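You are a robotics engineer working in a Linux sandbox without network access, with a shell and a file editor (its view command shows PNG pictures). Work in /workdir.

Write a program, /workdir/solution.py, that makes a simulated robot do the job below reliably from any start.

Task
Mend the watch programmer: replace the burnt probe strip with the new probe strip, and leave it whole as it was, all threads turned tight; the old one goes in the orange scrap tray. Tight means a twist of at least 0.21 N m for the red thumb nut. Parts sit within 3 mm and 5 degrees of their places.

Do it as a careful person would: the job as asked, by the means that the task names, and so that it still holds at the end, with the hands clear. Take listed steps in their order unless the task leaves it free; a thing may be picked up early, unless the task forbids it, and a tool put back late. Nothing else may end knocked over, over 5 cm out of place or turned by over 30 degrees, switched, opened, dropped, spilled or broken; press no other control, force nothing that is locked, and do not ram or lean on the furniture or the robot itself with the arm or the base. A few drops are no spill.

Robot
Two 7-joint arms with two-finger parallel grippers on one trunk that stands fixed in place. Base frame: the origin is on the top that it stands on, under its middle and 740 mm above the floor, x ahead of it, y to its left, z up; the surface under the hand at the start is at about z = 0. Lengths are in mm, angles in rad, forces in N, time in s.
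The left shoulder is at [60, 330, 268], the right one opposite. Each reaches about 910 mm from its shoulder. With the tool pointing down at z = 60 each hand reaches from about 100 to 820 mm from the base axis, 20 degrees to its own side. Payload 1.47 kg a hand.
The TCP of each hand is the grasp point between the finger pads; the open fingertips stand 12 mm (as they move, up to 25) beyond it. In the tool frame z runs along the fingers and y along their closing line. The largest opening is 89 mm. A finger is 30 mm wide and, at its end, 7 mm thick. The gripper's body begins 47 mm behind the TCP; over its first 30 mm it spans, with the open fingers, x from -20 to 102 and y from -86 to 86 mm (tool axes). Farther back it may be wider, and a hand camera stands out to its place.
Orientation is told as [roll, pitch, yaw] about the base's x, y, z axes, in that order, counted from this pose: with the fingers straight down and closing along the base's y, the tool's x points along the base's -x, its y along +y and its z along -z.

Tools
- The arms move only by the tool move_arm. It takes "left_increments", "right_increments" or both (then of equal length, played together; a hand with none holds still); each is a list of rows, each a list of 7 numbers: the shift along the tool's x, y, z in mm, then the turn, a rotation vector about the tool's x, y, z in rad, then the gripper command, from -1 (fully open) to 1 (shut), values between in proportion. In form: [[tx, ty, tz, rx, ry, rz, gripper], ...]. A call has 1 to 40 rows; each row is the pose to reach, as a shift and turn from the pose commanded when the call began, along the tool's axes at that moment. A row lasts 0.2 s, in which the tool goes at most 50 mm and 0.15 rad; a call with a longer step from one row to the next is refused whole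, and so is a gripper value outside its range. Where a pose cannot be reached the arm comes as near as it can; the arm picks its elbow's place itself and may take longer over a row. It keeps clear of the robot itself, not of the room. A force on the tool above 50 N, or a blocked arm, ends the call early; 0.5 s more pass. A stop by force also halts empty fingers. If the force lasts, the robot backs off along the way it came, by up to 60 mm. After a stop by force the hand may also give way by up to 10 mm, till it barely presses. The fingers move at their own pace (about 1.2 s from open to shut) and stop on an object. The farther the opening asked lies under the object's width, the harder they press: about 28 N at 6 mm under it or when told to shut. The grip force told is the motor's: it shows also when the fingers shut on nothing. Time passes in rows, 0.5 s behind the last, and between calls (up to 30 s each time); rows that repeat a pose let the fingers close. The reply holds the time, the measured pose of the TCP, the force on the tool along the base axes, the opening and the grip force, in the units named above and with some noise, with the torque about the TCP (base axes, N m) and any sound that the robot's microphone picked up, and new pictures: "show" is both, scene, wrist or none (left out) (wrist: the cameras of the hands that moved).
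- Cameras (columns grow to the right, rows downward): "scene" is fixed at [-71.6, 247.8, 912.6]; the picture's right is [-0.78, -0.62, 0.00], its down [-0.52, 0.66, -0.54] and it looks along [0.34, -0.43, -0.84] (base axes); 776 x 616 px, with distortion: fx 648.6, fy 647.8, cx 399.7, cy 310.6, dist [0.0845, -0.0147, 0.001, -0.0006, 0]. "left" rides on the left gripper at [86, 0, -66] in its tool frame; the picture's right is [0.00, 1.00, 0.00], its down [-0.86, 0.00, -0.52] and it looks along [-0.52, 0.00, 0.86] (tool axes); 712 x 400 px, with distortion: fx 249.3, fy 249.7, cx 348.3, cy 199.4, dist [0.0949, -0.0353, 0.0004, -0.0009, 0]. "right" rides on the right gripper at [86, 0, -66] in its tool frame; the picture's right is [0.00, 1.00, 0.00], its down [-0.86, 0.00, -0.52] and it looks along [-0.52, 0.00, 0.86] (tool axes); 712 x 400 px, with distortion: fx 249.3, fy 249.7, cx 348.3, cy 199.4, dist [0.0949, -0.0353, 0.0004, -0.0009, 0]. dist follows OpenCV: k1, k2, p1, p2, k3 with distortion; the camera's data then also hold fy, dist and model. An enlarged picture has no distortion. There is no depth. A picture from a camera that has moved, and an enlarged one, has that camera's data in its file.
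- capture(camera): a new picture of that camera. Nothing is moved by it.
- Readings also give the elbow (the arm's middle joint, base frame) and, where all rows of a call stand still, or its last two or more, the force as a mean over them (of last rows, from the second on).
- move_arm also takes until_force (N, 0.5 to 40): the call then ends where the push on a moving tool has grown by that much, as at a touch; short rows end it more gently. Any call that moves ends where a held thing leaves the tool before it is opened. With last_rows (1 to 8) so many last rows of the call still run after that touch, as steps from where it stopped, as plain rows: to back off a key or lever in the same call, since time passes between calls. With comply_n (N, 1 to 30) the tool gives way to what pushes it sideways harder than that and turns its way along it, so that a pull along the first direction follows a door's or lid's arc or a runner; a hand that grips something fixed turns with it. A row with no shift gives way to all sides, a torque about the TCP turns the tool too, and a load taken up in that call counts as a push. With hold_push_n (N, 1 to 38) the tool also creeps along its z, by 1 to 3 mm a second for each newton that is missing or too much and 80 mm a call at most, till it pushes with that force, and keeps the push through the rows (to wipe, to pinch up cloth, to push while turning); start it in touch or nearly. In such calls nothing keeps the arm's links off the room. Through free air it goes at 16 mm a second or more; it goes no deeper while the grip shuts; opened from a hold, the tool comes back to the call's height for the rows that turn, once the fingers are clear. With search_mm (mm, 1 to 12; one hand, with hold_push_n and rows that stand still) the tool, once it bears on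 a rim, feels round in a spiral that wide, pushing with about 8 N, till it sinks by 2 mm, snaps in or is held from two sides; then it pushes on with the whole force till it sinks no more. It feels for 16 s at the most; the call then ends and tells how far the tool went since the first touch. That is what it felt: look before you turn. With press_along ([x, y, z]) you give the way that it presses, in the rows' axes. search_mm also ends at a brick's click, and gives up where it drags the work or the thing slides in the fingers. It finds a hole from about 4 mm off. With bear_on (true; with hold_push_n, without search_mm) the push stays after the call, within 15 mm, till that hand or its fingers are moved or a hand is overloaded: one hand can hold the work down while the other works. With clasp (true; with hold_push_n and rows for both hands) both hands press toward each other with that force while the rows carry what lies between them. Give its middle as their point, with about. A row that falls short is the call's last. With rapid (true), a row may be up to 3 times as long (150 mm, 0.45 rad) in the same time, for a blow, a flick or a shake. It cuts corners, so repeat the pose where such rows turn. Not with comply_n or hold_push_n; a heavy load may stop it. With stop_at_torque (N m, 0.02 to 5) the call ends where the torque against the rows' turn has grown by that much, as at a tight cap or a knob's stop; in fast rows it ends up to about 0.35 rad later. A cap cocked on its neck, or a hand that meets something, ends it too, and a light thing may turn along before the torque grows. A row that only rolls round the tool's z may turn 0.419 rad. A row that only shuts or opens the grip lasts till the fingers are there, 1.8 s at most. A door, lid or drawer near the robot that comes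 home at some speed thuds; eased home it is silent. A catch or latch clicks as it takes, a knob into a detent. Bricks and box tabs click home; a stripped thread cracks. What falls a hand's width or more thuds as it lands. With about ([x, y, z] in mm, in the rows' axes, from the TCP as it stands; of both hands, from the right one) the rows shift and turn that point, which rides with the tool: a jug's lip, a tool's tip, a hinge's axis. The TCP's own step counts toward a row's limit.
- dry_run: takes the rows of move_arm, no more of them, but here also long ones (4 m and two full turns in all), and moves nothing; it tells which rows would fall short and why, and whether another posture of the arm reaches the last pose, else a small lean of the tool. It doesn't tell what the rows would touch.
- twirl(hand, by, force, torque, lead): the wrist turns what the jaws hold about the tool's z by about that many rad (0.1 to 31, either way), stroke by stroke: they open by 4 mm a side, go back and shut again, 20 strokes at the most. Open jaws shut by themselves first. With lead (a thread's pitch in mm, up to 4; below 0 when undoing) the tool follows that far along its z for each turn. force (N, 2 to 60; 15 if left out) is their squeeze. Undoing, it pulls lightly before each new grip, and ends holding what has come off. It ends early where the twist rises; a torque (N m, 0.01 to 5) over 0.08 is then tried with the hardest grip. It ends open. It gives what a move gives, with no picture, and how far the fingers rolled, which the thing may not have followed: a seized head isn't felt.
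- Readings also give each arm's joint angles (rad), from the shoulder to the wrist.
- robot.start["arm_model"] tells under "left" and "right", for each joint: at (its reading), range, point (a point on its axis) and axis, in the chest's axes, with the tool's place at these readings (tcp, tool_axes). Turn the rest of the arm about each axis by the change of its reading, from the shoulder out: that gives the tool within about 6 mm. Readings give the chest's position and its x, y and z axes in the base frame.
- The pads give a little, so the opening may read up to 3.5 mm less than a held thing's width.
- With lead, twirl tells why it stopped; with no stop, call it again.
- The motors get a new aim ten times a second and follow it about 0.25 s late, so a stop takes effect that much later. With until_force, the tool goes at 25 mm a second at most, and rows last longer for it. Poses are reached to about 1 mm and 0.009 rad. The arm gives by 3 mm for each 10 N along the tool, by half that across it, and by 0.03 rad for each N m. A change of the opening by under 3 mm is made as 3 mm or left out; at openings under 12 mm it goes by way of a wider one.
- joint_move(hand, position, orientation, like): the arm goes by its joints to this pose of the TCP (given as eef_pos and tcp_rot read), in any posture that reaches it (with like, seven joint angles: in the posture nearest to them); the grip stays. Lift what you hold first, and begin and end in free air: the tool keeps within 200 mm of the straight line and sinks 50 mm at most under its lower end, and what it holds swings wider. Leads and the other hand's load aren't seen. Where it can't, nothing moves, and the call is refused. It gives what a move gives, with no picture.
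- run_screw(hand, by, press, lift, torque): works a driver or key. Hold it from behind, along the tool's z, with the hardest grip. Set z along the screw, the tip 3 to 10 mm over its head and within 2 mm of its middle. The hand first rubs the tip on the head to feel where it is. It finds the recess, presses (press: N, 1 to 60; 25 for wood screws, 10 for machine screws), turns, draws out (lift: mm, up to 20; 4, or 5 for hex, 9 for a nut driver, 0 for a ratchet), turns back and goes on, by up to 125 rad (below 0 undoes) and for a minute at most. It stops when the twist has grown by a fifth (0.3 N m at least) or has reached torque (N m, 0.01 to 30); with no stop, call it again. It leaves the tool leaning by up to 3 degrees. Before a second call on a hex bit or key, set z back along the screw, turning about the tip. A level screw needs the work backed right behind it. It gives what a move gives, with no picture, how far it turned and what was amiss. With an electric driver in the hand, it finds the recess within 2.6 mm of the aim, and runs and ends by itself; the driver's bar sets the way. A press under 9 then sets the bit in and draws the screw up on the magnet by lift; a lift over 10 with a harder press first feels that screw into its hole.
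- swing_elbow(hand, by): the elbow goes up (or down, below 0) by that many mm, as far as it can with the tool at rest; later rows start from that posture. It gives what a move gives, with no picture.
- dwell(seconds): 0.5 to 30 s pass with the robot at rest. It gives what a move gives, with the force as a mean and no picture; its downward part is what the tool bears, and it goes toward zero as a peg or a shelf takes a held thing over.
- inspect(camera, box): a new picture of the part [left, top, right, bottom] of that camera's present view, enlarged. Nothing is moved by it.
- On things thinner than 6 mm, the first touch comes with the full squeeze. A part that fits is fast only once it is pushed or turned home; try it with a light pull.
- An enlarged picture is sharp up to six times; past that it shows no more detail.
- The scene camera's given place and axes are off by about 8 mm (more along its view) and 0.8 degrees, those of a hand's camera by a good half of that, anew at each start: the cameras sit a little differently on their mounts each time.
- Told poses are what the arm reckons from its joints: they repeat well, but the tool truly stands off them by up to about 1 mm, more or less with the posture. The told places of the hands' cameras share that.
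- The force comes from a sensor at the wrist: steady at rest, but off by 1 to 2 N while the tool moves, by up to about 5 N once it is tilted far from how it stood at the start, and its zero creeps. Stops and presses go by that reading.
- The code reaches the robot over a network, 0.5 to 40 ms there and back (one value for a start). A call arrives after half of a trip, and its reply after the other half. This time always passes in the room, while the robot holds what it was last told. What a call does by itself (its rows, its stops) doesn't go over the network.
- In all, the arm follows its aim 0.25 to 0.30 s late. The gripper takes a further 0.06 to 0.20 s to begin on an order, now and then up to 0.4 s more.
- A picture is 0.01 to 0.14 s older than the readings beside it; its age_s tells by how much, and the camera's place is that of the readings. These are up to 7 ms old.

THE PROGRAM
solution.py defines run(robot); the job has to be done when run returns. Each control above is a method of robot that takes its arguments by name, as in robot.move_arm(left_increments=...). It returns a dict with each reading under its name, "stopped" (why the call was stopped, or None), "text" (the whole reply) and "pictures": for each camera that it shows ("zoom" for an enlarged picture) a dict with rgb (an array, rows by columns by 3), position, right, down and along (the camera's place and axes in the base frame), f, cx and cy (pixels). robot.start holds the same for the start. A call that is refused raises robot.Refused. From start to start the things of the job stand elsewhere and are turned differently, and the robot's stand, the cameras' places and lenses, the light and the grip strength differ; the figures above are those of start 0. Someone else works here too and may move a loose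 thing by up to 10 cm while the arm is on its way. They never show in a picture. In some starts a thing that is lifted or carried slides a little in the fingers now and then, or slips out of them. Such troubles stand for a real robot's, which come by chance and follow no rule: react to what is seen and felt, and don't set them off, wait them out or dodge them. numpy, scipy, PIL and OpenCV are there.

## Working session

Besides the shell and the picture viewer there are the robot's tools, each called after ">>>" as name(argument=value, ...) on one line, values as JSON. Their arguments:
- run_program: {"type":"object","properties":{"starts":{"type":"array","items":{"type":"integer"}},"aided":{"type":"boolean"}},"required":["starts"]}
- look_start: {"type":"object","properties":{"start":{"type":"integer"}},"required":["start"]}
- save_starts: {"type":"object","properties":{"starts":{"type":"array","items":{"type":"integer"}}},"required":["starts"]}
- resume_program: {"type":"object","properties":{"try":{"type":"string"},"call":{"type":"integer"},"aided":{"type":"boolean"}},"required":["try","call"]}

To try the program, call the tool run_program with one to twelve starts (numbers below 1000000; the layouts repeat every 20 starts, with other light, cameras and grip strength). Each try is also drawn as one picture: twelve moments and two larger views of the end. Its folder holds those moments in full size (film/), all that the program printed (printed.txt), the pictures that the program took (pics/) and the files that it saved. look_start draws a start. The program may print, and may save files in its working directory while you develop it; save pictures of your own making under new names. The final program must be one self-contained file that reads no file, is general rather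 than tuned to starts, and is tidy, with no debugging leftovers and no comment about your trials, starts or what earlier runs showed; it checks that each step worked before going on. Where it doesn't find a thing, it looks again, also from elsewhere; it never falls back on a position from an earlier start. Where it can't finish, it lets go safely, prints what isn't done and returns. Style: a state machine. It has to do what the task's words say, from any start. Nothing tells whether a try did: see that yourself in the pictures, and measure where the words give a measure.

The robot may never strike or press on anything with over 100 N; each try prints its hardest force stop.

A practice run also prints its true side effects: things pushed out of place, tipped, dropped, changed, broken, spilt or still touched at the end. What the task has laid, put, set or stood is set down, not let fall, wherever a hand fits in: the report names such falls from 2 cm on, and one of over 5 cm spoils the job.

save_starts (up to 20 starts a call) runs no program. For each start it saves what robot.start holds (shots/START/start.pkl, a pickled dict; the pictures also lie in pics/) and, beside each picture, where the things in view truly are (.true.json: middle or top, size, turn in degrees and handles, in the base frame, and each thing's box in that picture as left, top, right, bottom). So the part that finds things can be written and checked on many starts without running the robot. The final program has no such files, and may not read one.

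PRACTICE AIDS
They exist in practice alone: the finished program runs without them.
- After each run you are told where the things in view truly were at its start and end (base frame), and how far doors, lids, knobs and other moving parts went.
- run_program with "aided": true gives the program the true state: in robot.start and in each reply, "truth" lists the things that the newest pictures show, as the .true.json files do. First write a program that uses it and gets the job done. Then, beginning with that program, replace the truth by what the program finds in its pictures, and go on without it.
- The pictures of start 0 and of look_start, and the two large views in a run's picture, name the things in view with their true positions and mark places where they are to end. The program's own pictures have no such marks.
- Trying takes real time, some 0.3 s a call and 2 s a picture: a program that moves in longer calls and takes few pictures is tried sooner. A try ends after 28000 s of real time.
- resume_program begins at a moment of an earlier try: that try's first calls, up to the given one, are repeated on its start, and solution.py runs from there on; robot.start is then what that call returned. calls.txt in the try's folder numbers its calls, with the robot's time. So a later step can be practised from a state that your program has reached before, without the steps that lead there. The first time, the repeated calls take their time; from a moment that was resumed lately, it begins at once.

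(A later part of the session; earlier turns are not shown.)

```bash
        shares = np.linspace(0, 1, count)
        lowest = CARRY_FLOOR + (balls[:, 2] + balls[:, 3]).max()
        heights = np.arange(lowest, 420, 6.0)
        for bulge, delay in itertools.product((0, 50, 100), (1.0, 2.5, 0.4)):
            spokes = np.outer(1 - shares, start[:2, 3]) + np.outer(shares, goal[:2, 3]) - arm.base
            reach = np.linalg.norm(spokes, axis=1)
            outward = np.maximum(reach, np.interp(shares, (0, 0.3, 0.7, 1), (0, 220, 220, 0)))
            places = arm.base + spokes * ((outward + bulge * np.sin(np.pi * shares)) / reach)[:, None]
            azimuths = np.arctan2(spokes[:, 1], spokes[:, 0]) + rolls[0] + (rolls[1] - rolls[0]) * shares ** delay
            level = np.array([downward(*place, 0, azimuth) for place, azimuth in zip(places, azimuths)])
            free = np.array([clearance(raised(level, z), balls, obstacles) > MARGIN for z in heights])
            if free.any(0).all():
                need = ndimage.maximum_filter1d(heights[free.argmax(0)], 3)
                rising = np.maximum.accumulate(np.maximum(need, min(start[2, 3], goal[2, 3])))
                falling = np.maximum.accumulate(np.maximum(need, min(start[2, 3], goal[2, 3]))[::-1])[::-1]
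                slope = np.interp(shares, (0, 1), (start[2, 3], goal[2, 3]))
                profile = np.maximum(np.minimum(rising, falling), slope)
                return [raised(pose, z) for pose, z in zip(level, profile)] + [goal]
        return None

    def parking(self, arm, part, held):
        """Tool poses that set the part down on bare table with room round it, and what each costs."""
        places = self.chart.points[::4, ::4].reshape(-1, 3)
        places = places[(self.chart.at(self.bare, places) > 30) & (self.chart.at(self.inland, places) > 110)
                        & (np.linalg.norm(places - self.device[:3, 3], axis=1) < 480)]
        poses = np.concatenate([np.tile(downward(0, 0, part.kind.grip_height, heading(self.device) + azimuth),
                                        (len(places), 1, 1)) for azimuth in np.arange(8) * np.pi / 4])
        poses[:, :2, 3] = np.tile(places[:, :2], (8, 1))
        load = load_balls(part.kind, held)
        feet = np.einsum("nij,mj->nmi", poses[:, :3, :3], load[:, :3]) + poses[:, None, :3, 3]
        poses = poses[self.chart.at(self.bare, feet).min(1) > 18]
        obstacles = self.fixtures() + self.things(part)
        elbow_room = clearance(poses, load, obstacles)
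        poses, elbow_room = poses[elbow_room > 26], elbow_room[elbow_room > 26]
        distance = np.linalg.norm(poses[:, :2, 3] - self.device[:2, 3], axis=1)
        cost = self.strain(arm, poses, part.kind.opening, obstacles) + ramp(elbow_room, 55, 25) + distance / 300
        return poses, cost
EOF
cat > src/70_job.py <<'EOF'


# ---------------------------------------------------------------- the job

HOVER = 95.0             # from a grip up to where the hand looks at the part
TRANSIT = 350.0          # the TCP's height for moves over the leaflet
TRAY_FLOOR = 4.0
GOOD_FIT = 0.6
THREAD_PITCH = 1.25
THREAD_LENGTH = 8.0
STROKE = 2 * np.pi * 4 / 7
TIGHT = 0.21
FINAL_TWIST = 0.30
SETBACKS_A_STEP = 6
PROBES = [(0, 0), (1.5, 0), (-1.5, 0), (0, 1.5), (0, -1.5), (1.5, 1.5), (-1.5, -1.5), (-1.5, 1.5), (1.5, -1.5),
          (3, 0), (-3, 0)]


class State(enum.Enum):
    SURVEY = enum.auto()
    CALIBRATE = enum.auto()
    NEXT = enum.auto()
    PLAN = enum.auto()
    SIGHT = enum.auto()
    SEARCH = enum.auto()
    GRASP = enum.auto()
    UNSCREW = enum.auto()
    CARRY = enum.auto()
    LOWER = enum.auto()
    SCREW = enum.auto()
    RELEASE = enum.auto()
    VERIFY = enum.auto()
    RECOVER = enum.auto()
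    WITHDRAW = enum.auto()
    END = enum.auto()


class Job:
    """The state machine. Each state is the method of its name, and gives the next state."""

    def __init__(self, robot):
        self.robot = robot
        self.arms = [Arm(robot, "left"), Arm(robot, "right")]
        self.scene_camera = Camera()
        self.nuts = [Part(f"{side} thumb nut", NUT, shift(x, 0, 84), Place.SEAT)
                     for side, x in (("left", -STUD_X), ("right", STUD_X))]
        self.bar = Part("clamp bar", BAR, shift(z=66), Place.SEAT)
        self.plate = Part("nest plate", PLATE, shift(z=47), Place.SEAT)
        self.burnt = Part("burnt probe strip", STRIP, shift(z=35), Place.SEAT)
        self.new = Part("new probe strip", STRIP, shift(z=35), Place.TABLE)
        self.room = Room(self.arms, [*self.nuts, self.bar, self.plate, self.burnt, self.new])
        self.steps = [(part, Place.TABLE) for part in (*self.nuts, self.bar, self.plate)]
        self.steps += [(self.burnt, Place.TRAY)]
        self.steps += [(part, Place.SEAT) for part in (self.new, self.plate, self.bar, *self.nuts)]
        self.device_for = {}     # the programmer's pose as each arm reckons it
        self.parked = set()
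        self.threaded = set(self.nuts)
        self.twist = {}
        self.setbacks = 0
        self.arm = self.part = self.target = self.held = self.goal = None
        self.holding = False

    def run(self):
        state = State.SURVEY
        while state is not State.END:
            state = self.advance(state)

    def advance(self, state):
        try:
            return getattr(self, state.name.lower())()
        except (Setback, self.robot.Refused) as trouble:
            print(f"Setback in {state.name}: {trouble}")
            self.setbacks += 1
            if isinstance(trouble, Slipped):
                self.holding = False
            if isinstance(trouble, OutOfReach):
                self.room.spoilt.append((self.arm, self.arm.pose))
            return State.END if state is State.WITHDRAW else State.RECOVER

    # ------------------------------------------------------------ getting about

    def lookout(self, arm, z, azimuth=0.0):
        """A pose high before the arm's base, with the camera looking down on the table."""
        return downward(*arm.base, z, azimuth) @ shift(x=210) @ spin(y=0.4)

    def above(self, arm, pose):
        """The pose at the height for long moves that lies nearest to straight above this one."""
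        spoke = pose[:2, 3] - arm.base
        place = arm.base + spoke * np.clip(np.linalg.norm(spoke), 200, 560) / np.linalg.norm(spoke)
        return downward(*place, TRANSIT, heading(pose))

    def park(self, arm):
        if arm not in self.parked:
            if arm.aim[2, 3] < TRANSIT - 5:
                arm.follow(line(arm.aim, at_height(arm.aim, max(arm.aim[2, 3], 200)))
                           + line(at_height(arm.aim, max(arm.aim[2, 3], 200)), self.above(arm, arm.aim)))
            arm.jump(self.lookout(arm, 620))
            self.parked.add(arm)

    def balls(self):
        balls = hand_balls(self.arm.opening)
        return np.vstack([balls, load_balls(self.part.kind, self.held)]) if self.holding else balls

    def travel(self, goal):
        """Bring the working hand to a pose in free air, with the other arm out of the way."""
        arm = self.arm
        for other in self.arms:
            if other is not arm:
                self.park(other)
        if arm in self.parked:
            self.parked.remove(arm)
            arm.jump(self.above(arm, goal))
        waypoints = self.room.route(arm, arm.aim, goal, self.balls(), self.part if self.holding else None)
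        if waypoints is None:
            raise OutOfReach(f"the {arm.side} hand has no clear way")
        step = 30 if self.holding else 45
        arm.follow([pose for start, end in zip([arm.aim] + waypoints, waypoints) for pose in line(start, end, step, 0.145)]
                   + [goal])

    def scene(self):
        return View(self.robot.capture(camera="scene")["pictures"]["scene"], self.scene_camera)

    def overview(self, swing=0.0):
        """Pictures of the whole table from both hands, swung inward by so much, and from the scene camera."""
        views = []
        for arm in sorted(self.arms, key=lambda each: each in self.parked):
            self.park(arm)
        for arm in self.arms:
            arm.jump(self.lookout(arm, 480, -swing * np.sign(arm.base[1])))
            arm.glide(arm.aim)
            views.append(arm.look())
            arm.jump(self.lookout(arm, 620))
        views.append(self.scene())
        for view in views:
            if view.camera.table is None:
                view.camera.table = table_colour(view)
        return views

    # ------------------------------------------------------------ getting to know the table

    def survey(self):
        """Find the programmer, the leaflet, the tray and the new strip."""
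        room, self.views = self.room, []
        for swing in (0.0, 0.6, 1.1):
            self.views += self.overview(swing)
            score, device = NUT_PAIR.find(self.views, room.chart)
            room.device = device if inverse(device)[1, 3] < 0 else device @ spin(z=np.pi)
            if min(score, self.find_surroundings()) > 0.35:
                return State.CALIBRATE
        raise Setback("not all things of the job are in sight")

    def find_surroundings(self):
        room = self.room
        leaflet_score, room.leaflet = find_leaflet(self.views, room.device)
        tray_score, room.tray = TRAY_BLOT.find(self.views, room.chart)
        strip_score, self.new.pose = STRIP.blot.find(self.views, room.chart, blinds=room.blinds(self.new))
        room.map_table(self.views)
        return min(leaflet_score, tray_score, strip_score)

    def calibrate(self):
        """Each hand looks at the programmer from all round, to learn how its camera sits and where the studs are."""
        room = self.room
        for arm in self.arms:
            if arm in self.device_for:
                continue
            self.arm, views = arm, []
            for roll, z in ((-2.1, 230), (-0.7, 190), (0.7, 230), (2.1, 190)):
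                azimuth = arm.bearing(room.device) + roll
                outward = np.sign(np.cos(azimuth - heading(room.device)))
                poses = np.array([downward(*(room.device @ shift(x=outward * x))[:2, 3], z, azimuth) for x in (70, 40, 10, -20)])
                cost = room.strain(arm, poses, WIDE_OPEN, room.fixtures()) + 0.7 * np.arange(len(poses))
                if np.isfinite(cost.min()):
                    self.travel(poses[cost.argmin()])
                    views.append(arm.look())
            if len(views) < 2:
                raise Setback(f"the {arm.side} hand can't look at the programmer")
            arm.camera.error = np.zeros(6)
            pose, share = calibrate(views, room.device, arm.camera)
            if share < 0.55:
                raise Setback(f"the {arm.side} camera doesn't make out the programmer")
            self.device_for[arm] = room.device = pose
        scene = self.views[-1]
        score, seen = NUT_PAIR.find([scene], Chart.around(room.device, 200))
        if score > 0.5:
            scene.camera.error[:3] += (room.device - seen)[:3, 3] @ scene.told[:3, :3]
        self.find_surroundings()
        for part in room.parts:
            if part.place is Place.SEAT:
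                part.pose = room.device @ part.seat
        return State.NEXT

    # ------------------------------------------------------------ moving one part

    def next(self):
        """Take up the first step that is not done."""
        while self.steps and self.steps[0][0].place is self.steps[0][1]:
            part, place = self.steps.pop(0)
            print(f"The {part.name} is {place.value}.")
            self.setbacks = 0
        if not self.steps:
            return State.WITHDRAW
        self.part = self.steps[0][0]
        return State.PLAN

    def pose_for(self, arm, part):
        return self.device_for[arm] @ part.seat if part.place is Place.SEAT else part.pose

    def where(self, pose):
        """The place that a pose lies over."""
        for place, centre, half in ((Place.SEAT, self.room.device, (139, 54)), (Place.TRAY, self.room.tray, (130, 60))):
            if np.all(np.abs((inverse(centre) @ pose)[:2, 3]) < half):
                return place
        return Place.TABLE

    def grips(self, arm):
        """The ways to hold the part: its pose in the tool's frame, and what that way costs."""
        kind, pose = self.part.kind, self.pose_for(arm, self.part)
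        obstacles = self.room.fixtures() + self.room.things(self.part, self.where(pose))
        if self.part in self.threaded:
            roll, cost = self.stroke_window(arm, pose)
            tool = downward(*pose[:2, 3], pose[2, 3] + kind.grip_height, arm.bearing(pose) + roll - STROKE / 2)
            return [(inverse(tool) @ pose, cost)]
        sides = np.arange(14) * np.pi / 7 if kind is NUT else (0, np.pi)
        ways = [(spin(z=side) @ shift(x, 0, kind.grip_height) @ spin(x=np.pi), 0.4 * rank)
                for side in sides for rank, x in enumerate(kind.grip_places)]
        strains = self.room.strain(arm, np.array([pose @ way for way, _ in ways]), kind.opening, obstacles)
        return [(inverse(way), cost + strain) for (way, cost), strain in zip(ways, strains)]

    def stroke_window(self, arm, nut):
        """The middle of the best range of rolls for turning a nut on its stud, and what it costs."""
        middles, bearing = np.linspace(-0.8, 0.8, 9), arm.bearing(nut)
        costs = [self.room.strain(arm, np.array([downward(*nut[:2, 3], 84 + NUT.grip_height, bearing + middle + roll)
                                                 for roll in np.linspace(-STROKE / 2, STROKE / 2, 9)]),
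                                  NUT.opening, self.room.fixtures()).max() for middle in middles]
        return middles[np.argmin(costs)], min(costs)

    def goals(self, arm, held, target):
        """Poses of the part at the target, and what each costs the arm with the part held like this."""
        room, kind = self.room, self.part.kind
        if target is Place.TABLE:
            tools, costs = room.parking(arm, self.part, held)
            return [(self.levelled(tools[k] @ held, 0), costs[k]) for k in np.argsort(costs)[:40:4]]
        home = raised(room.tray, TRAY_FLOOR) if target is Place.TRAY else self.device_for[arm] @ self.part.seat
        if kind is NUT:
            roll, cost = self.stroke_window(arm, home)
            tool = downward(0, 0, 0, arm.bearing(home) + roll + STROKE / 2)
            return [(flat(*home[:3, 3], heading(tool @ held)), cost)]
        poses = [home @ spin(z=2 * np.pi * k / kind.symmetry) for k in range(kind.symmetry)]
        obstacles = room.fixtures() + room.things(self.part, target)
        return list(zip(poses, room.strain(arm, np.array(poses) @ inverse(held), kind.opening, obstacles)))

    @staticmethod
    def levelled(pose, z):
        return flat(*pose[:2, 3], z, heading(pose))

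    def plan(self):
        """Choose the arm, the grip and the goal. Where no arm reaches both ends, the part goes by the table."""
        part = self.part
        grips = [(arm, held, cost + 0.3 * (arm is not self.arm))
                 for arm in self.arms for held, cost in self.grips(arm) if np.isfinite(cost)]
        grips.sort(key=lambda grip: grip[2])
        for target in (self.steps[0][1], Place.TABLE):
            options = [(cost + more, arm, held, goal)
                       for arm, held, cost in (grips[:3] if target is Place.TABLE else grips)
                       for goal, more in self.goals(arm, held, target) if np.isfinite(more)]
            for _, arm, held, goal in sorted(options, key=lambda option: option[0]):
                balls = np.vstack([hand_balls(part.kind.size[1]), load_balls(part.kind, held)])
                if self.room.route(arm, self.pose_for(arm, part) @ inverse(held), goal @ inverse(held), balls, part):
                    self.arm, self.held, self.goal, self.target = arm, held, goal, target
                    return State.SIGHT
        raise Setback(f"no hand can take the {part.name} to its place")

    def hover(self, tool):
        """Where the hand looks from at a part that it grips with this pose."""
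        if self.part.kind is NUT:
            return raised(tool, 50)
        return raised(tool, HOVER)

    def locate(self, view, guess, reach=0):
        """The part near the guess in a hand's view, or within reach of it by its colour; None if it isn't there."""
        kind, guesses = self.part.kind, [guess]
        if reach:
            score, spot = kind.blot.find([view], Chart.around(guess, reach + kind.size[0] / 2), guess[2, 3],
                                         self.room.blinds(self.part, self.where(guess)))
            if score > 0.3:
                guesses.append(spot if abs(wrap(heading(spot) - heading(guess))) < np.pi / 2 else spot @ spin(z=np.pi))
        spans = (6, 6, 0, 0, 0, 0 if kind is NUT else 0.06)
        fits = [fit(kind, each, view, spans, (3, 3, 0.3, 0, 0.002, 0.1)) for each in guesses]
        pose, share = max(fits, key=lambda pair: pair[1])
        return self.levelled(pose, guess[2, 3]) if share > GOOD_FIT else None

    def sight(self):
        """Look at the part from above the planned grip."""
        arm, part = self.arm, self.part
        guess = self.pose_for(arm, part)
        self.travel(self.hover(guess @ inverse(self.held)))
        pose = self.locate(arm.look(), guess, 0 if part.place is Place.SEAT else 130)
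        if pose is None:
            self.setbacks += 1
            return State.SEARCH
        if part.kind is NUT:
            self.held = self.held @ spin(z=wrap(heading(pose) - heading(guess)))
        part.pose = pose
        if apart(pose, guess) > 12 or (part.kind is not NUT and abs(wrap(heading(pose) - heading(guess))) > 0.15):
            return State.PLAN
        return State.GRASP

    def search(self):
        """Look for the part all over the table."""
        part, room = self.part, self.room
        for swing in (0.0, 0.6, 1.1):
            score, pose = part.kind.blot.find(self.overview(swing), room.chart, blinds=room.blinds(part))
            if score > 0.4:
                turned = abs(wrap(heading(pose) - heading(part.pose))) > np.pi / 2
                part.pose, part.place = pose @ spin(z=np.pi * turned), Place.TABLE
                self.threaded.discard(part)
                return State.PLAN if self.setbacks <= SETBACKS_A_STEP else State.WITHDRAW
        raise Setback(f"the {part.name} is nowhere to be seen")

    def grasp(self):
        arm, kind = self.arm, self.part.kind
        tool = self.part.pose @ inverse(self.held)
        if not arm.reaches([raised(tool, 30), tool]):
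            arm.pose = tool
            raise OutOfReach(f"the {arm.side} hand can't get down to the {self.part.name}")
        arm.opening = kind.opening
        arm.glide(raised(tool, 45))
        arm.settle(raised(tool, 22))
        if arm.glide(tool, step=3.5, until_force=7) and arm.pose[2, 3] > tool[2, 3] + 2:
            raise Setback(f"the fingers meet something beside the {self.part.name}")
        arm.grip(kind.squeeze)
        if not -4 < arm.width - kind.size[1] < 2.5:
            raise Setback(f"the fingers don't have the {self.part.name}")
        if self.part in self.threaded:
            return State.UNSCREW
        self.holding = True
        return State.CARRY

    # ------------------------------------------------------------ threads

    def turning(self, start, angle, step=0.4):
        """Poses that turn a nut from start on, anticlockwise from above, along its thread."""
        count = int(np.ceil(abs(angle) / step))
        return [start @ spin(z=-part) @ shift(z=-part * THREAD_PITCH / (2 * np.pi))
                for part in angle * np.arange(1, count + 1) / count]

    def regrip(self, start, angle):
        """Poses and openings that let go of a nut, roll the hand by the angle and take hold again."""
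        count = int(np.ceil(abs(angle) / 0.4))
        back = [start @ spin(z=-angle * k / count) for k in range(count + 1)]
        return back + back[-1:], [NUT.size[1] + 12] * len(back) + [NUT.squeeze]

    def is_fast(self):
        """Pull lightly at the nut in the fingers, to feel whether its thread holds it."""
        arm, rest = self.arm, self.arm.aim
        slack = arm.force[2]
        arm.follow([raised(rest, 1.3)] + [raised(rest, 2.6)] * 3)
        fast = arm.force[2] < min(slack, 0) - 2.5 or arm.force[2] < -4.5
        arm.follow([rest])
        return fast

    def unscrew(self):
        arm, nut = self.arm, self.part
        arm.follow(self.turning(arm.aim, 0.4, 0.1) + self.turning(self.turning(arm.aim, 0.4)[-1], STROKE - 0.4))
        risen = STROKE * THREAD_PITCH / (2 * np.pi)
        while risen < THREAD_LENGTH - 1 or self.is_fast():
            if risen > 2 * THREAD_LENGTH:
                raise Setback(f"the {nut.name} doesn't come off")
            poses, openings = self.regrip(arm.aim, -STROKE)
            turns = self.turning(poses[-1], STROKE)
            arm.follow(poses + turns, openings + [NUT.squeeze] * len(turns))
            risen += STROKE * THREAD_PITCH / (2 * np.pi)
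        self.threaded.discard(nut)
        self.holding = True
        return State.CARRY

    def screw(self):
        """Run the nut down its thread till it seats, then tighten it."""
        arm, nut = self.arm, self.part
        self.holding = False
        self.threaded.add(nut)
        for _ in range(24):
            seated = arm.follow(self.turning(arm.aim, -STROKE, 0.2), stop_at_torque=0.15)
            print("   stroke", seated, arm.pose[2, 3], arm.force, arm.torque, arm.width)
            if seated:
                break
            arm.follow(*self.regrip(arm.aim, STROKE))
        else:
            raise Setback(f"the {nut.name} doesn't run down its thread")
        for _ in range(20):
            arm.follow(self.turning(arm.aim, -0.02) * 3)
            print("   tighten", round(heading(arm.pose), 3), arm.force, arm.torque, arm.width)
            if arm.torque[2] > FINAL_TWIST:
                break
        self.twist[nut] = arm.torque[2]
        return State.RELEASE

    # ------------------------------------------------------------ carrying and setting down

    def check_hold(self):
        """See how the part sits in the fingers."""
        arm, kind = self.arm, self.part.kind
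        if arm.width < kind.size[1] - 4:
            raise Slipped(f"the {self.part.name} has left the fingers")
        guess = arm.pose @ self.held
        if kind is NUT:
            pose, share = fit(kind, guess, arm.look(), (3, 3, 0, 0, 0, 0), (1.5, 1.5, 1.0, 0.01, 0.01, 0.1))
        else:
            pose, share = fit(kind, guess, arm.look(), (9, 0, 6, 0, 0.08, 0), (3, 1, 3, 0.002, 0.03, 0.01))
        if share > GOOD_FIT:
            self.held = inverse(arm.pose) @ pose
        return share > GOOD_FIT

    def carry(self):
        """Lift the part clear and bring it over its goal."""
        arm, part = self.arm, self.part
        clear = part.kind.entry + 5 if self.where(part.pose) is Place.SEAT else 12
        if part.kind is NUT:
            clear = 13
        part.place = None
        if arm.glide(raised(arm.aim, clear), step=5, until_force=15):
            raise Setback(f"the {part.name} sticks")
        if self.target is Place.TRAY:
            self.aim_at_tray()
        entry = part.kind.entry if self.target is Place.SEAT else 0
        self.travel(raised(self.goal, entry + 12) @ inverse(self.held))
        self.check_hold()
        return State.LOWER

    def aim_at_tray(self):
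        """With the strip in hand, see where the tray stands now."""
        arm, room = self.arm, self.room
        for _ in range(3):
            self.travel(raised(self.goal @ inverse(self.held), 90) @ shift(x=45))
            view = arm.look()
            score, tray = TRAY_BLOT.find([view], Chart.around(room.tray, 300),
                                         blinds=[(arm.pose @ self.held, *self.part.kind.box)])
            print("   tray", score, tray[:2, 3], heading(tray))
            if score < 0.3:
                score, tray = TRAY_BLOT.find([view, self.scene()] + [each.look() for each in self.parked], room.chart)
            if score < 0.3:
                break
            moved, room.tray = apart(tray, room.tray), tray
            self.goal, cost = min(self.goals(arm, self.held, Place.TRAY), key=lambda goal: goal[1])
            if not np.isfinite(cost):
                break
            if moved < 20:
                return
        raise Setback("the hand doesn't get over the tray")

    def lower(self):
        """Feel the part down onto its goal."""
        arm, part = self.arm, self.part
        tool = self.goal @ inverse(self.held)
        if self.target is Place.SEAT:
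            for probe in PROBES:
                tool = self.goal @ shift(*probe) @ inverse(self.held)
                arm.settle(raised(tool, part.kind.entry + 3))
                stopped = arm.glide(raised(tool, part.kind.entry - 4), step=1.0, until_force=4)
                print("   probe", probe, stopped, (inverse(tool) @ arm.pose)[:3, 3].round(1), arm.force, arm.torque)
                if arm.pose[2, 3] < tool[2, 3] + part.kind.entry - 2.5:
                    break
            else:
                raise Setback(f"the {part.name} doesn't go in")
        rest = raised(tool, THREAD_LENGTH) if part.kind is NUT and self.target is Place.SEAT else tool
        if arm.aim[2, 3] > rest[2, 3] + 5:
            arm.glide(raised(rest, 4), step=4, until_force=8)
        arm.glide(raised(rest, -4), step=1.0, until_force=4)
        print("   down", (inverse(rest) @ arm.pose)[:3, 3].round(1), arm.force, arm.torque)
        if arm.pose[2, 3] > rest[2, 3] + 3:
            raise Setback(f"the {part.name} stops short of its place")
        return State.SCREW if rest is not tool else State.RELEASE

    def release(self):
        arm, part = self.arm, self.part
        part.pose = self.levelled(self.goal, self.goal[2, 3])
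        arm.grip(part.kind.opening)
        self.holding = False
        tool = arm.aim
        arm.follow(line(tool, raised(tool, 25), 12) + line(raised(tool, 25), self.hover(tool)) + [self.hover(tool)])
        return State.VERIFY

    def verify(self):
        """See that the part lies where it was meant to."""
        part = self.part
        view = self.arm.look()
        pose = self.locate(view, part.pose)
        if pose is None:
            raise Setback(f"the {part.name} isn't seen at its place")
        part.pose, part.place = pose, self.target
        return State.NEXT

    def recover(self):
        return State.WITHDRAW

    def withdraw(self):
        for arm in sorted(self.arms, key=lambda each: each is not self.arm):
            self.park(arm)
        for part, place in self.steps:
            print(f"Not done: the {part.name} is not {place.value}.")
        return State.END


def run(robot):
    Job(robot).run()
EOF
cat > dev/debug.py <<'EOF'


# ======== development wrapper
import pickle, io, time
np.set_printoptions(precision=2, suppress=True, linewidth=200)
RESUME = None
STOP = None
class Counting:
    def __init__(s, r): s.__dict__.update(r=r, n=0, clock=0, truth=[], last=None)
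    def __getattr__(s, k):
        v = getattr(s.r, k)
        if k in ("start", "Refused"): return v
        def f(**kw):
            s.n += 1
            rep = v(**kw); s.clock = rep.get("clock", s.clock)
            if rep.get("truth"): s.truth = rep["truth"]
            t = rep.get("text", "")
            for l in t.split("\n"):
                if "sound" in l or "out of reach" in l or ("fall short" in l): print("   !!", s.n, l[:170])
            if rep.get("stopped") and "as was asked" not in rep["stopped"]: print("   !!", s.n, rep["stopped"][:150])
            return rep
        return f
_fit = fit
def fit(kind, guess, view, spans, freedom):
    p, sh = _fit(kind, guess, view, spans, freedom)
    d = inverse(guess) @ p
    print("   fit %.2f" % sh, d[:3, 3].round(1), (1000 * rotvec(d[:3, :3])).round().astype(int), "at", p[:3, 3].round(1))
    return p, sh
KINDS = dict(NUT=NUT, BAR=BAR, PLATE=PLATE, STRIP=STRIP)
def run(robot):
    R = Counting(robot)
    class P(pickle.Pickler):
        def persistent_id(s, o):
            if o is R: return "R"
            if isinstance(o, Kind): return [k for k, v in KINDS.items() if v is o][0]
            if isinstance(o, enum.Enum): return type(o).__name__ + "." + o.name
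            if isinstance(o, View): return "None"
            if isinstance(o, type) and o.__module__ == Job.__module__: return o.__name__
    class U(pickle.Unpickler):
        def persistent_load(s, k): return R if k == "R" else eval(k)
    saved = {}
    if RESUME:
        job, state = U(io.BytesIO(pickle.load(open(f"/workdir/runs/{RESUME[0]}/states.pkl", "rb"))[RESUME[1]])).load()
        R.n = RESUME[1]
        if "prepare" in globals(): state = prepare(job, state) or state
    else:
        job, state = Job(R), State.SURVEY
    try:
        while state is not State.END:
            b = io.BytesIO(); P(b).dump((job, state)); saved[R.n] = b.getvalue()
            extra = ""
            if state is State.SIGHT:
                extra = f"{job.arm.side} tool {inverse(job.held)[:2, 3].round()} roll {job.arm.roll(job.pose_for(job.arm, job.part) @ inverse(job.held)):.1f} -> {job.target.name} {job.goal[:2, 3].round()} {np.degrees(heading(job.goal)):.0f} roll {job.arm.roll(job.goal @ inverse(job.held)):.1f}"
            if state not in (State.NEXT, State.PLAN): print(f"[{R.n} {R.clock:.0f}s] {state.name} {job.part.name if job.part and state is State.SIGHT else ''} {extra}")
            if STOP and STOP(job, state): break
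            state = job.advance(state)
    finally:
        pickle.dump(saved, open("states.pkl", "wb"))
EOF
cat > build.sh <<'EOF'
#!/bin/bash
# usage: build.sh [extra files...]
cd /workdir; cat src/*.py "$@" > solution.py && python3 -c "import solution"
EOF
chmod +x build.sh; ./build.sh dev/debug.py; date
```

```text
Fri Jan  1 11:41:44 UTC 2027
```

```bash
cd /workdir && ls && wc -l src/*.py dev/debug.py && cat src/00_header.py src/10_frames.py src/20_edges.py
```

```text
build.sh
dev
m0.png
m1.png
pics
runs
shots
solution.py
src
start0
tab.py
   30 src/00_header.py
   83 src/10_frames.py
  226 src/20_edges.py
   64 src/30_shapes.py
  133 src/40_colours.py
   79 src/45_parts.py
  117 src/50_arm.py
  139 src/60_planning.py
  505 src/70_job.py
   58 dev/debug.py
 1434 total
"""Mend the watch programmer: swap the burnt probe strip for the new one and build it up again.

Lengths are in mm, angles in rad, forces in N. Poses are 4 x 4 matrices in the base frame. A thing's own
frame lies in the middle of its foot, with x along its length.
"""

import enum
import itertools
from dataclasses import dataclass

import cv2
import numpy as np
from scipy import ndimage
from scipy.spatial.transform import Rotation

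PIXEL_MIDDLE = 0.5
MOUNT_DOUBT = np.array([6, 6, 10, 0.01, 0.01, 0.01])
WIDE_OPEN = 89.0


class Setback(Exception):
    """A step that did not go as it should."""


class Slipped(Setback):
    """The held thing has left the fingers."""


class OutOfReach(Setback):
    """The arm falls short of a pose."""


# ---------------------------------------------------------------- frames

UP = np.array([0.0, 0.0, 1.0])
TOOL_AT_ZERO = np.diag([-1.0, 1.0, -1.0])


def wrap(angle):
    return (angle + np.pi) % (2 * np.pi) - np.pi


def turn(rotvec):
    return Rotation.from_rotvec(np.array(rotvec, float)).as_matrix()


def rotvec(matrix):
    return Rotation.from_matrix(matrix).as_rotvec()


def frame(position=(0, 0, 0), axes=None):
    pose = np.eye(4)
    pose[:3, 3] = position
    if axes is not None:
        pose[:3, :3] = axes
    return pose


def shift(x=0.0, y=0.0, z=0.0):
    return frame((x, y, z))


def spin(x=0.0, y=0.0, z=0.0):
    return frame(axes=turn((x, y, z)))


def flat(x, y, z, yaw):
    return frame((x, y, z), turn((0, 0, yaw)))


def nudge(six):
    """The pose of a shift and a rotation vector."""
    return frame(six[:3], turn(six[3:]))


def inverse(pose):
    return frame(-pose[:3, :3].T @ pose[:3, 3], pose[:3, :3].T)


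def apply(pose, points):
    return np.asarray(points, float) @ pose[:3, :3].T + pose[:3, 3]


def heading(pose):
    return np.arctan2(pose[1, 0], pose[0, 0])


def at_height(pose, z):
    return frame((pose[0, 3], pose[1, 3], z), pose[:3, :3])


def raised(pose, by):
    return shift(z=by) @ pose


def tilt(pose):
    return float(np.arccos(np.clip(pose[2, 2], -1, 1)))


def apart(a, b):
    """Level distance between two poses or points."""
    a, b = (np.asarray(p, float) for p in (a, b))
    a, b = (p[:2, 3] if p.ndim == 2 else p[:2] for p in (a, b))
    return float(np.linalg.norm(a - b))


def downward(x, y, z, azimuth):
    """A tool pose with the fingers down and the camera on the side of the azimuth."""
    return flat(x, y, z, azimuth) @ spin(x=np.pi)


def corners(low, high):
    return np.array(list(itertools.product(*zip(low, high))), float)


# ---------------------------------------------------------------- pictures and edge fitting

class Camera:
    """What is learnt about a camera: its error on the mount, in its own axes, and how it sees the table."""

    def __init__(self):
        self.error = np.zeros(6)
        self.table = None


class View:
    """A picture, with the pose that it was taken from and the boxes that block its sight."""

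    def __init__(self, picture, camera, blinds=()):
        self.rgb = np.asarray(picture["rgb"], np.float32)
        self.smooth = cv2.GaussianBlur(self.rgb, (0, 0), 0.8)
        self.size = np.array(self.rgb.shape[1::-1])
        axes = np.column_stack([picture[key] for key in ("right", "down", "along")])
        self.told = frame(picture["position"], turn(rotvec(axes)))
        self.focal = np.array([picture["f"], picture.get("fy", picture["f"])])
        self.centre = np.array([picture["cx"], picture["cy"]]) - PIXEL_MIDDLE
        self.lens = np.array(picture.get("dist", np.zeros(5)), float)
        self.camera = camera
        self.blinds = list(blinds)

    @property
    def pose(self):
        return self.told @ nudge(self.camera.error)

    def pixels(self, local):
        """Pixels of points in the camera's axes; far off the picture for what it can't see."""
        depth = np.maximum(local[..., 2], 1e-3)
        x, y = local[..., 0] / depth, local[..., 1] / depth
        k1, k2, p1, p2, k3 = self.lens
        r2 = x * x + y * y
        bend = 1 + r2 * (k1 + r2 * (k2 + r2 * k3))
        bent = np.stack([x * bend + 2 * p1 * x * y + p2 * (r2 + 2 * x * x),
                         y * bend + 2 * p2 * x * y + p1 * (r2 + 2 * y * y)], -1)
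        return np.where((r2 < 2.9)[..., None], bent * self.focal + self.centre, -1e4)

    def project(self, points):
        return self.pixels(apply(inverse(self.pose), points))

    def on_level(self, pixels, z):
        """Where the rays of these pixels meet the level z."""
        matrix = np.array([[self.focal[0], 0, self.centre[0]], [0, self.focal[1], self.centre[1]], [0, 0, 1]])
        plain = cv2.undistortPoints(np.asarray(pixels, float).reshape(-1, 1, 2), matrix, self.lens)[:, 0]
        pose = self.pose
        rays = np.column_stack([plain, np.ones(len(plain))]) @ pose[:3, :3].T
        return pose[:3, 3] + rays * (z - pose[2, 3]) / np.minimum(rays[:, 2:], -1e-3)

    def sees(self, points, blinds=(), margin=2):
        """Which points lie in the picture with no blind (pose, low, high) in front of them."""
        pixels = self.project(points)
        clear = np.all((pixels >= margin) & (pixels < self.size - 1 - margin), -1)
        for pose, low, high in self.blinds + list(blinds):
            back = inverse(pose)
            eye = apply(back, self.pose[:3, 3])
            rays = apply(back, points) - eye
            rays[np.abs(rays) < 1e-9] = 1e-9
            near, far = (np.array(low) - eye) / rays, (np.array(high) - eye) / rays
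            enter, leave = np.minimum(near, far).max(-1), np.maximum(near, far).min(-1)
            clear &= ~((enter < leave) & (enter < 1) & (leave > 0))
        return clear

    def sample(self, image, pixels):
        return cv2.remap(image, pixels.astype(np.float32), None, cv2.INTER_LINEAR, borderMode=cv2.BORDER_REPLICATE)


class Shape:
    """A thing's visible edges, as points with a tangent and the normals of the faces that show them."""

    def __init__(self):
        self.edges = np.zeros((0, 4, 3))
        self.solids = []

    def line(self, start, end, face, other=None, spacing=4.0):
        start, end = np.array(start, float), np.array(end, float)
        length = np.linalg.norm(end - start)
        count = int(np.clip(length / spacing, 5, 24))
        rows = [(start + (end - start) * t, (end - start) / length, face, face if other is None else other)
                for t in (np.arange(count) + 1.0) / (count + 1)]
        self.edges = np.concatenate([self.edges, np.array(rows, float)])
        return self

    def loop(self, points, face=UP):
        """A closed, smooth outline of a flat face."""
        tangents = np.roll(points, -1, 0) - np.roll(points, 1, 0)
        tangents /= np.linalg.norm(tangents, axis=1)[:, None]
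        faces = np.tile(face, (len(points), 1))
        self.edges = np.concatenate([self.edges, np.stack([points, tangents, faces, faces], 1)])
        return self

    def circle(self, x, y, z, radius, count=12, face=UP):
        angles = np.arange(count) * 2 * np.pi / count
        return self.loop(np.column_stack([x + radius * np.cos(angles), y + radius * np.sin(angles),
                                          np.full(count, z)]), face)

    def solid(self, low, high):
        self.solids.append((np.array(low) + 0.3, np.array(high) - 0.3))
        return self

    def block(self, length, width, foot, top, foot_edges=True):
        ring = np.array([(-1, -1, 0), (1, -1, 0), (1, 1, 0), (-1, 1, 0)]) * (length / 2, width / 2, 0)
        for start, end in zip(ring, np.roll(ring, -1, 0)):
            outward = (start + end) / np.linalg.norm(start + end)
            self.line(start + top * UP, end + top * UP, UP, outward)
            if foot_edges:
                self.line(start + foot * UP, end + foot * UP, outward, spacing=12.0)
        return self.solid((-length / 2, -width / 2, foot), (length / 2, width / 2, top))

    def add(self, other, x=0.0, z=0.0):
        edges = other.edges.copy()
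        edges[:, 0] += (x, 0, z)
        self.edges = np.concatenate([self.edges, edges])
        self.solids += [(low + (x, 0, z), high + (x, 0, z)) for low, high in other.solids]
        return self


class Scan:
    """How sharp the picture's steps are across each visible edge point, up to reach mm from it."""

    STEP = 0.5

    def __init__(self, view, shape, pose, reach):
        self.view = view
        points = apply(pose, shape.edges[:, 0])
        tangents, faces, others = (shape.edges[:, k] @ pose[:3, :3].T for k in (1, 2, 3))
        sight = view.pose[:3, 3] - points
        distance = np.linalg.norm(sight, axis=1)
        facing = np.maximum((sight * faces).sum(1), (sight * others).sum(1)) / distance
        keep = (facing > 0.12) & view.sees(points, [(pose, *solid) for solid in shape.solids], margin=4)
        self.count = int(keep.sum())
        if not self.count:
            return
        self.local = shape.edges[keep, 0]
        self.origin = view.project(points[keep])
        along = view.project(points[keep] + 0.2 * tangents[keep]) - self.origin
        along /= np.linalg.norm(along, axis=1)[:, None] + 1e-9
        self.across = along[:, ::-1] * (1, -1)
        self.scale = view.focal[0] / apply(inverse(view.pose), points[keep])[:, 2]
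        self.half = int(min(reach * self.scale.max() + 3, 90) / self.STEP)
        self.offsets = np.arange(-self.half, self.half + 1) * self.STEP
        pixels = self.origin[:, None] + self.across[:, None] * self.offsets[:, None]
        colours = sum(view.sample(view.smooth, pixels + side * along[:, None]) for side in (-1.5, 0, 1.5)) / 3
        self.steps = np.linalg.norm(np.gradient(colours, self.STEP, axis=1), axis=2)

    def offset(self, pose, error):
        """How far across its edge each point lies, in pixels, with this pose and camera error."""
        local = apply(inverse(self.view.told @ nudge(error)) @ pose, self.local)
        return ((self.view.pixels(local) - self.origin) * self.across).sum(1)

    def slopes(self, pose, of_camera=False):
        error = self.view.camera.error
        tiny = np.diag([1e-2] * 3 + [1e-4] * 3)
        moved = [self.offset(pose, error + d) if of_camera else self.offset(pose @ nudge(d), error) for d in tiny]
        return (np.column_stack(moved) - self.offset(pose, error)[:, None]) / tiny.diagonal()

    def peaks(self):
        inner = self.steps[:, 1:-1]
        tops = (inner >= self.steps[:, :-2]) & (inner > self.steps[:, 2:]) & (inner > 2.5)
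        return np.pad(np.where(tops, inner / (inner + 8), 0), ((0, 0), (1, 1)))

    def match(self, tolerance):
        """The likeliest step near each point: its offset in pixels and a weight."""
        width = np.maximum(tolerance * self.scale, 0.8)[:, None]
        merit = self.peaks() * np.exp(-0.5 * (self.offsets / width) ** 2)
        rows, best = np.arange(self.count), np.clip(merit.argmax(1), 1, 2 * self.half - 1)
        before, top, after = (self.steps[rows, best + k] for k in (-1, 0, 1))
        finer = np.clip(0.5 * (before - after) / np.minimum(before - 2 * top + after, -1e-6), -1, 1)
        return self.offsets[best] + finer * self.STEP, merit[rows, best]


def vote(shape, pose, views, spans, pitch=1.5):
    """The pose, on a grid of spans about the given one, that lays most edges on steps of the pictures."""
    lever = np.abs(shape.edges[:, 0, :2]).max()
    units = [pitch] * 3 + [pitch / lever] * 3
    axes = [np.arange(-round(span / unit), round(span / unit) + 1) * unit for span, unit in zip(spans, units)]
    grid = np.stack(np.meshgrid(*axes, indexing="ij"), -1).reshape(-1, 6).astype(np.float32)
    reach = max(spans[:3]) + lever * max(spans[3:]) + pitch
    votes = np.zeros(len(grid))
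    for view in views:
        scan = Scan(view, shape, pose, reach)
        if not scan.count:
            continue
        blur = 0.6 * pitch * np.median(scan.scale) / scan.STEP
        lobe = -0.5 * (np.arange(-int(2 * blur) - 1, int(2 * blur) + 2) / blur) ** 2
        merit = np.exp(ndimage.grey_dilation(np.log(scan.peaks() + 1e-6), structure=lobe[None]))
        for row, slope in zip(merit, scan.slopes(pose).astype(np.float32)):
            votes += row[np.clip(np.rint(grid @ slope / scan.STEP).astype(int) + scan.half, 0, 2 * scan.half)]
    return pose @ nudge(grid[np.argmax(votes - 1e-3 * np.abs(grid / units).sum(1))])


def refine(shape, pose, views, freedom, tolerances=(1.5, 1.0, 0.6, 0.4), camera=None, seeds=None):
    """Fit the pose to the edges, and with a camera its error too. Gives the pose and the share that fits.

    freedom holds the pose's expected errors in its own axes; seeds, a pose for each view to start matching from.
    """
    doubt = np.r_[np.maximum(freedom, 1e-7), MOUNT_DOUBT if camera else np.full(6, 1e-7)]
    change = np.r_[np.zeros(6), camera.error if camera else np.zeros(6)]
    share = 0.0
    for tolerance in tolerances:
        scans = [Scan(view, shape, seed, 3 * tolerance) for view, seed in zip(views, seeds or [pose] * len(views))]
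        found = [(scan, *scan.match(tolerance)) for scan in scans if scan.count]
        if not found:
            return pose, 0.0
        for sweep in range(4):
            normal, pull, fits = np.diag(doubt ** -2.0), -change / doubt ** 2, []
            for scan, offsets, merit in found:
                miss = offsets - scan.offset(pose, scan.view.camera.error)
                slopes = np.hstack([scan.slopes(pose),
                                    scan.slopes(pose, True) if camera else np.zeros((scan.count, 6))])
                width = np.maximum(0.5 * tolerance * scan.scale, 0.4) * (30 if seeds and sweep == 0 else 1)
                weight = merit / (1 + (miss / width) ** 2) / np.maximum(0.5 * scan.scale, 1.0) ** 2
                normal += slopes.T @ (slopes * weight[:, None])
                pull += slopes.T @ (weight * miss)
                fits.append((merit > 0.05) & (np.abs(miss) < np.maximum(0.6 * scan.scale, 0.8)))
            step = np.linalg.solve(normal, pull)
            change += step
            pose = pose @ nudge(step[:6])
            if camera:
                camera.error = change[6:].copy()
        seeds, share = None, float(np.concatenate(fits).mean())
    return pose, share
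```

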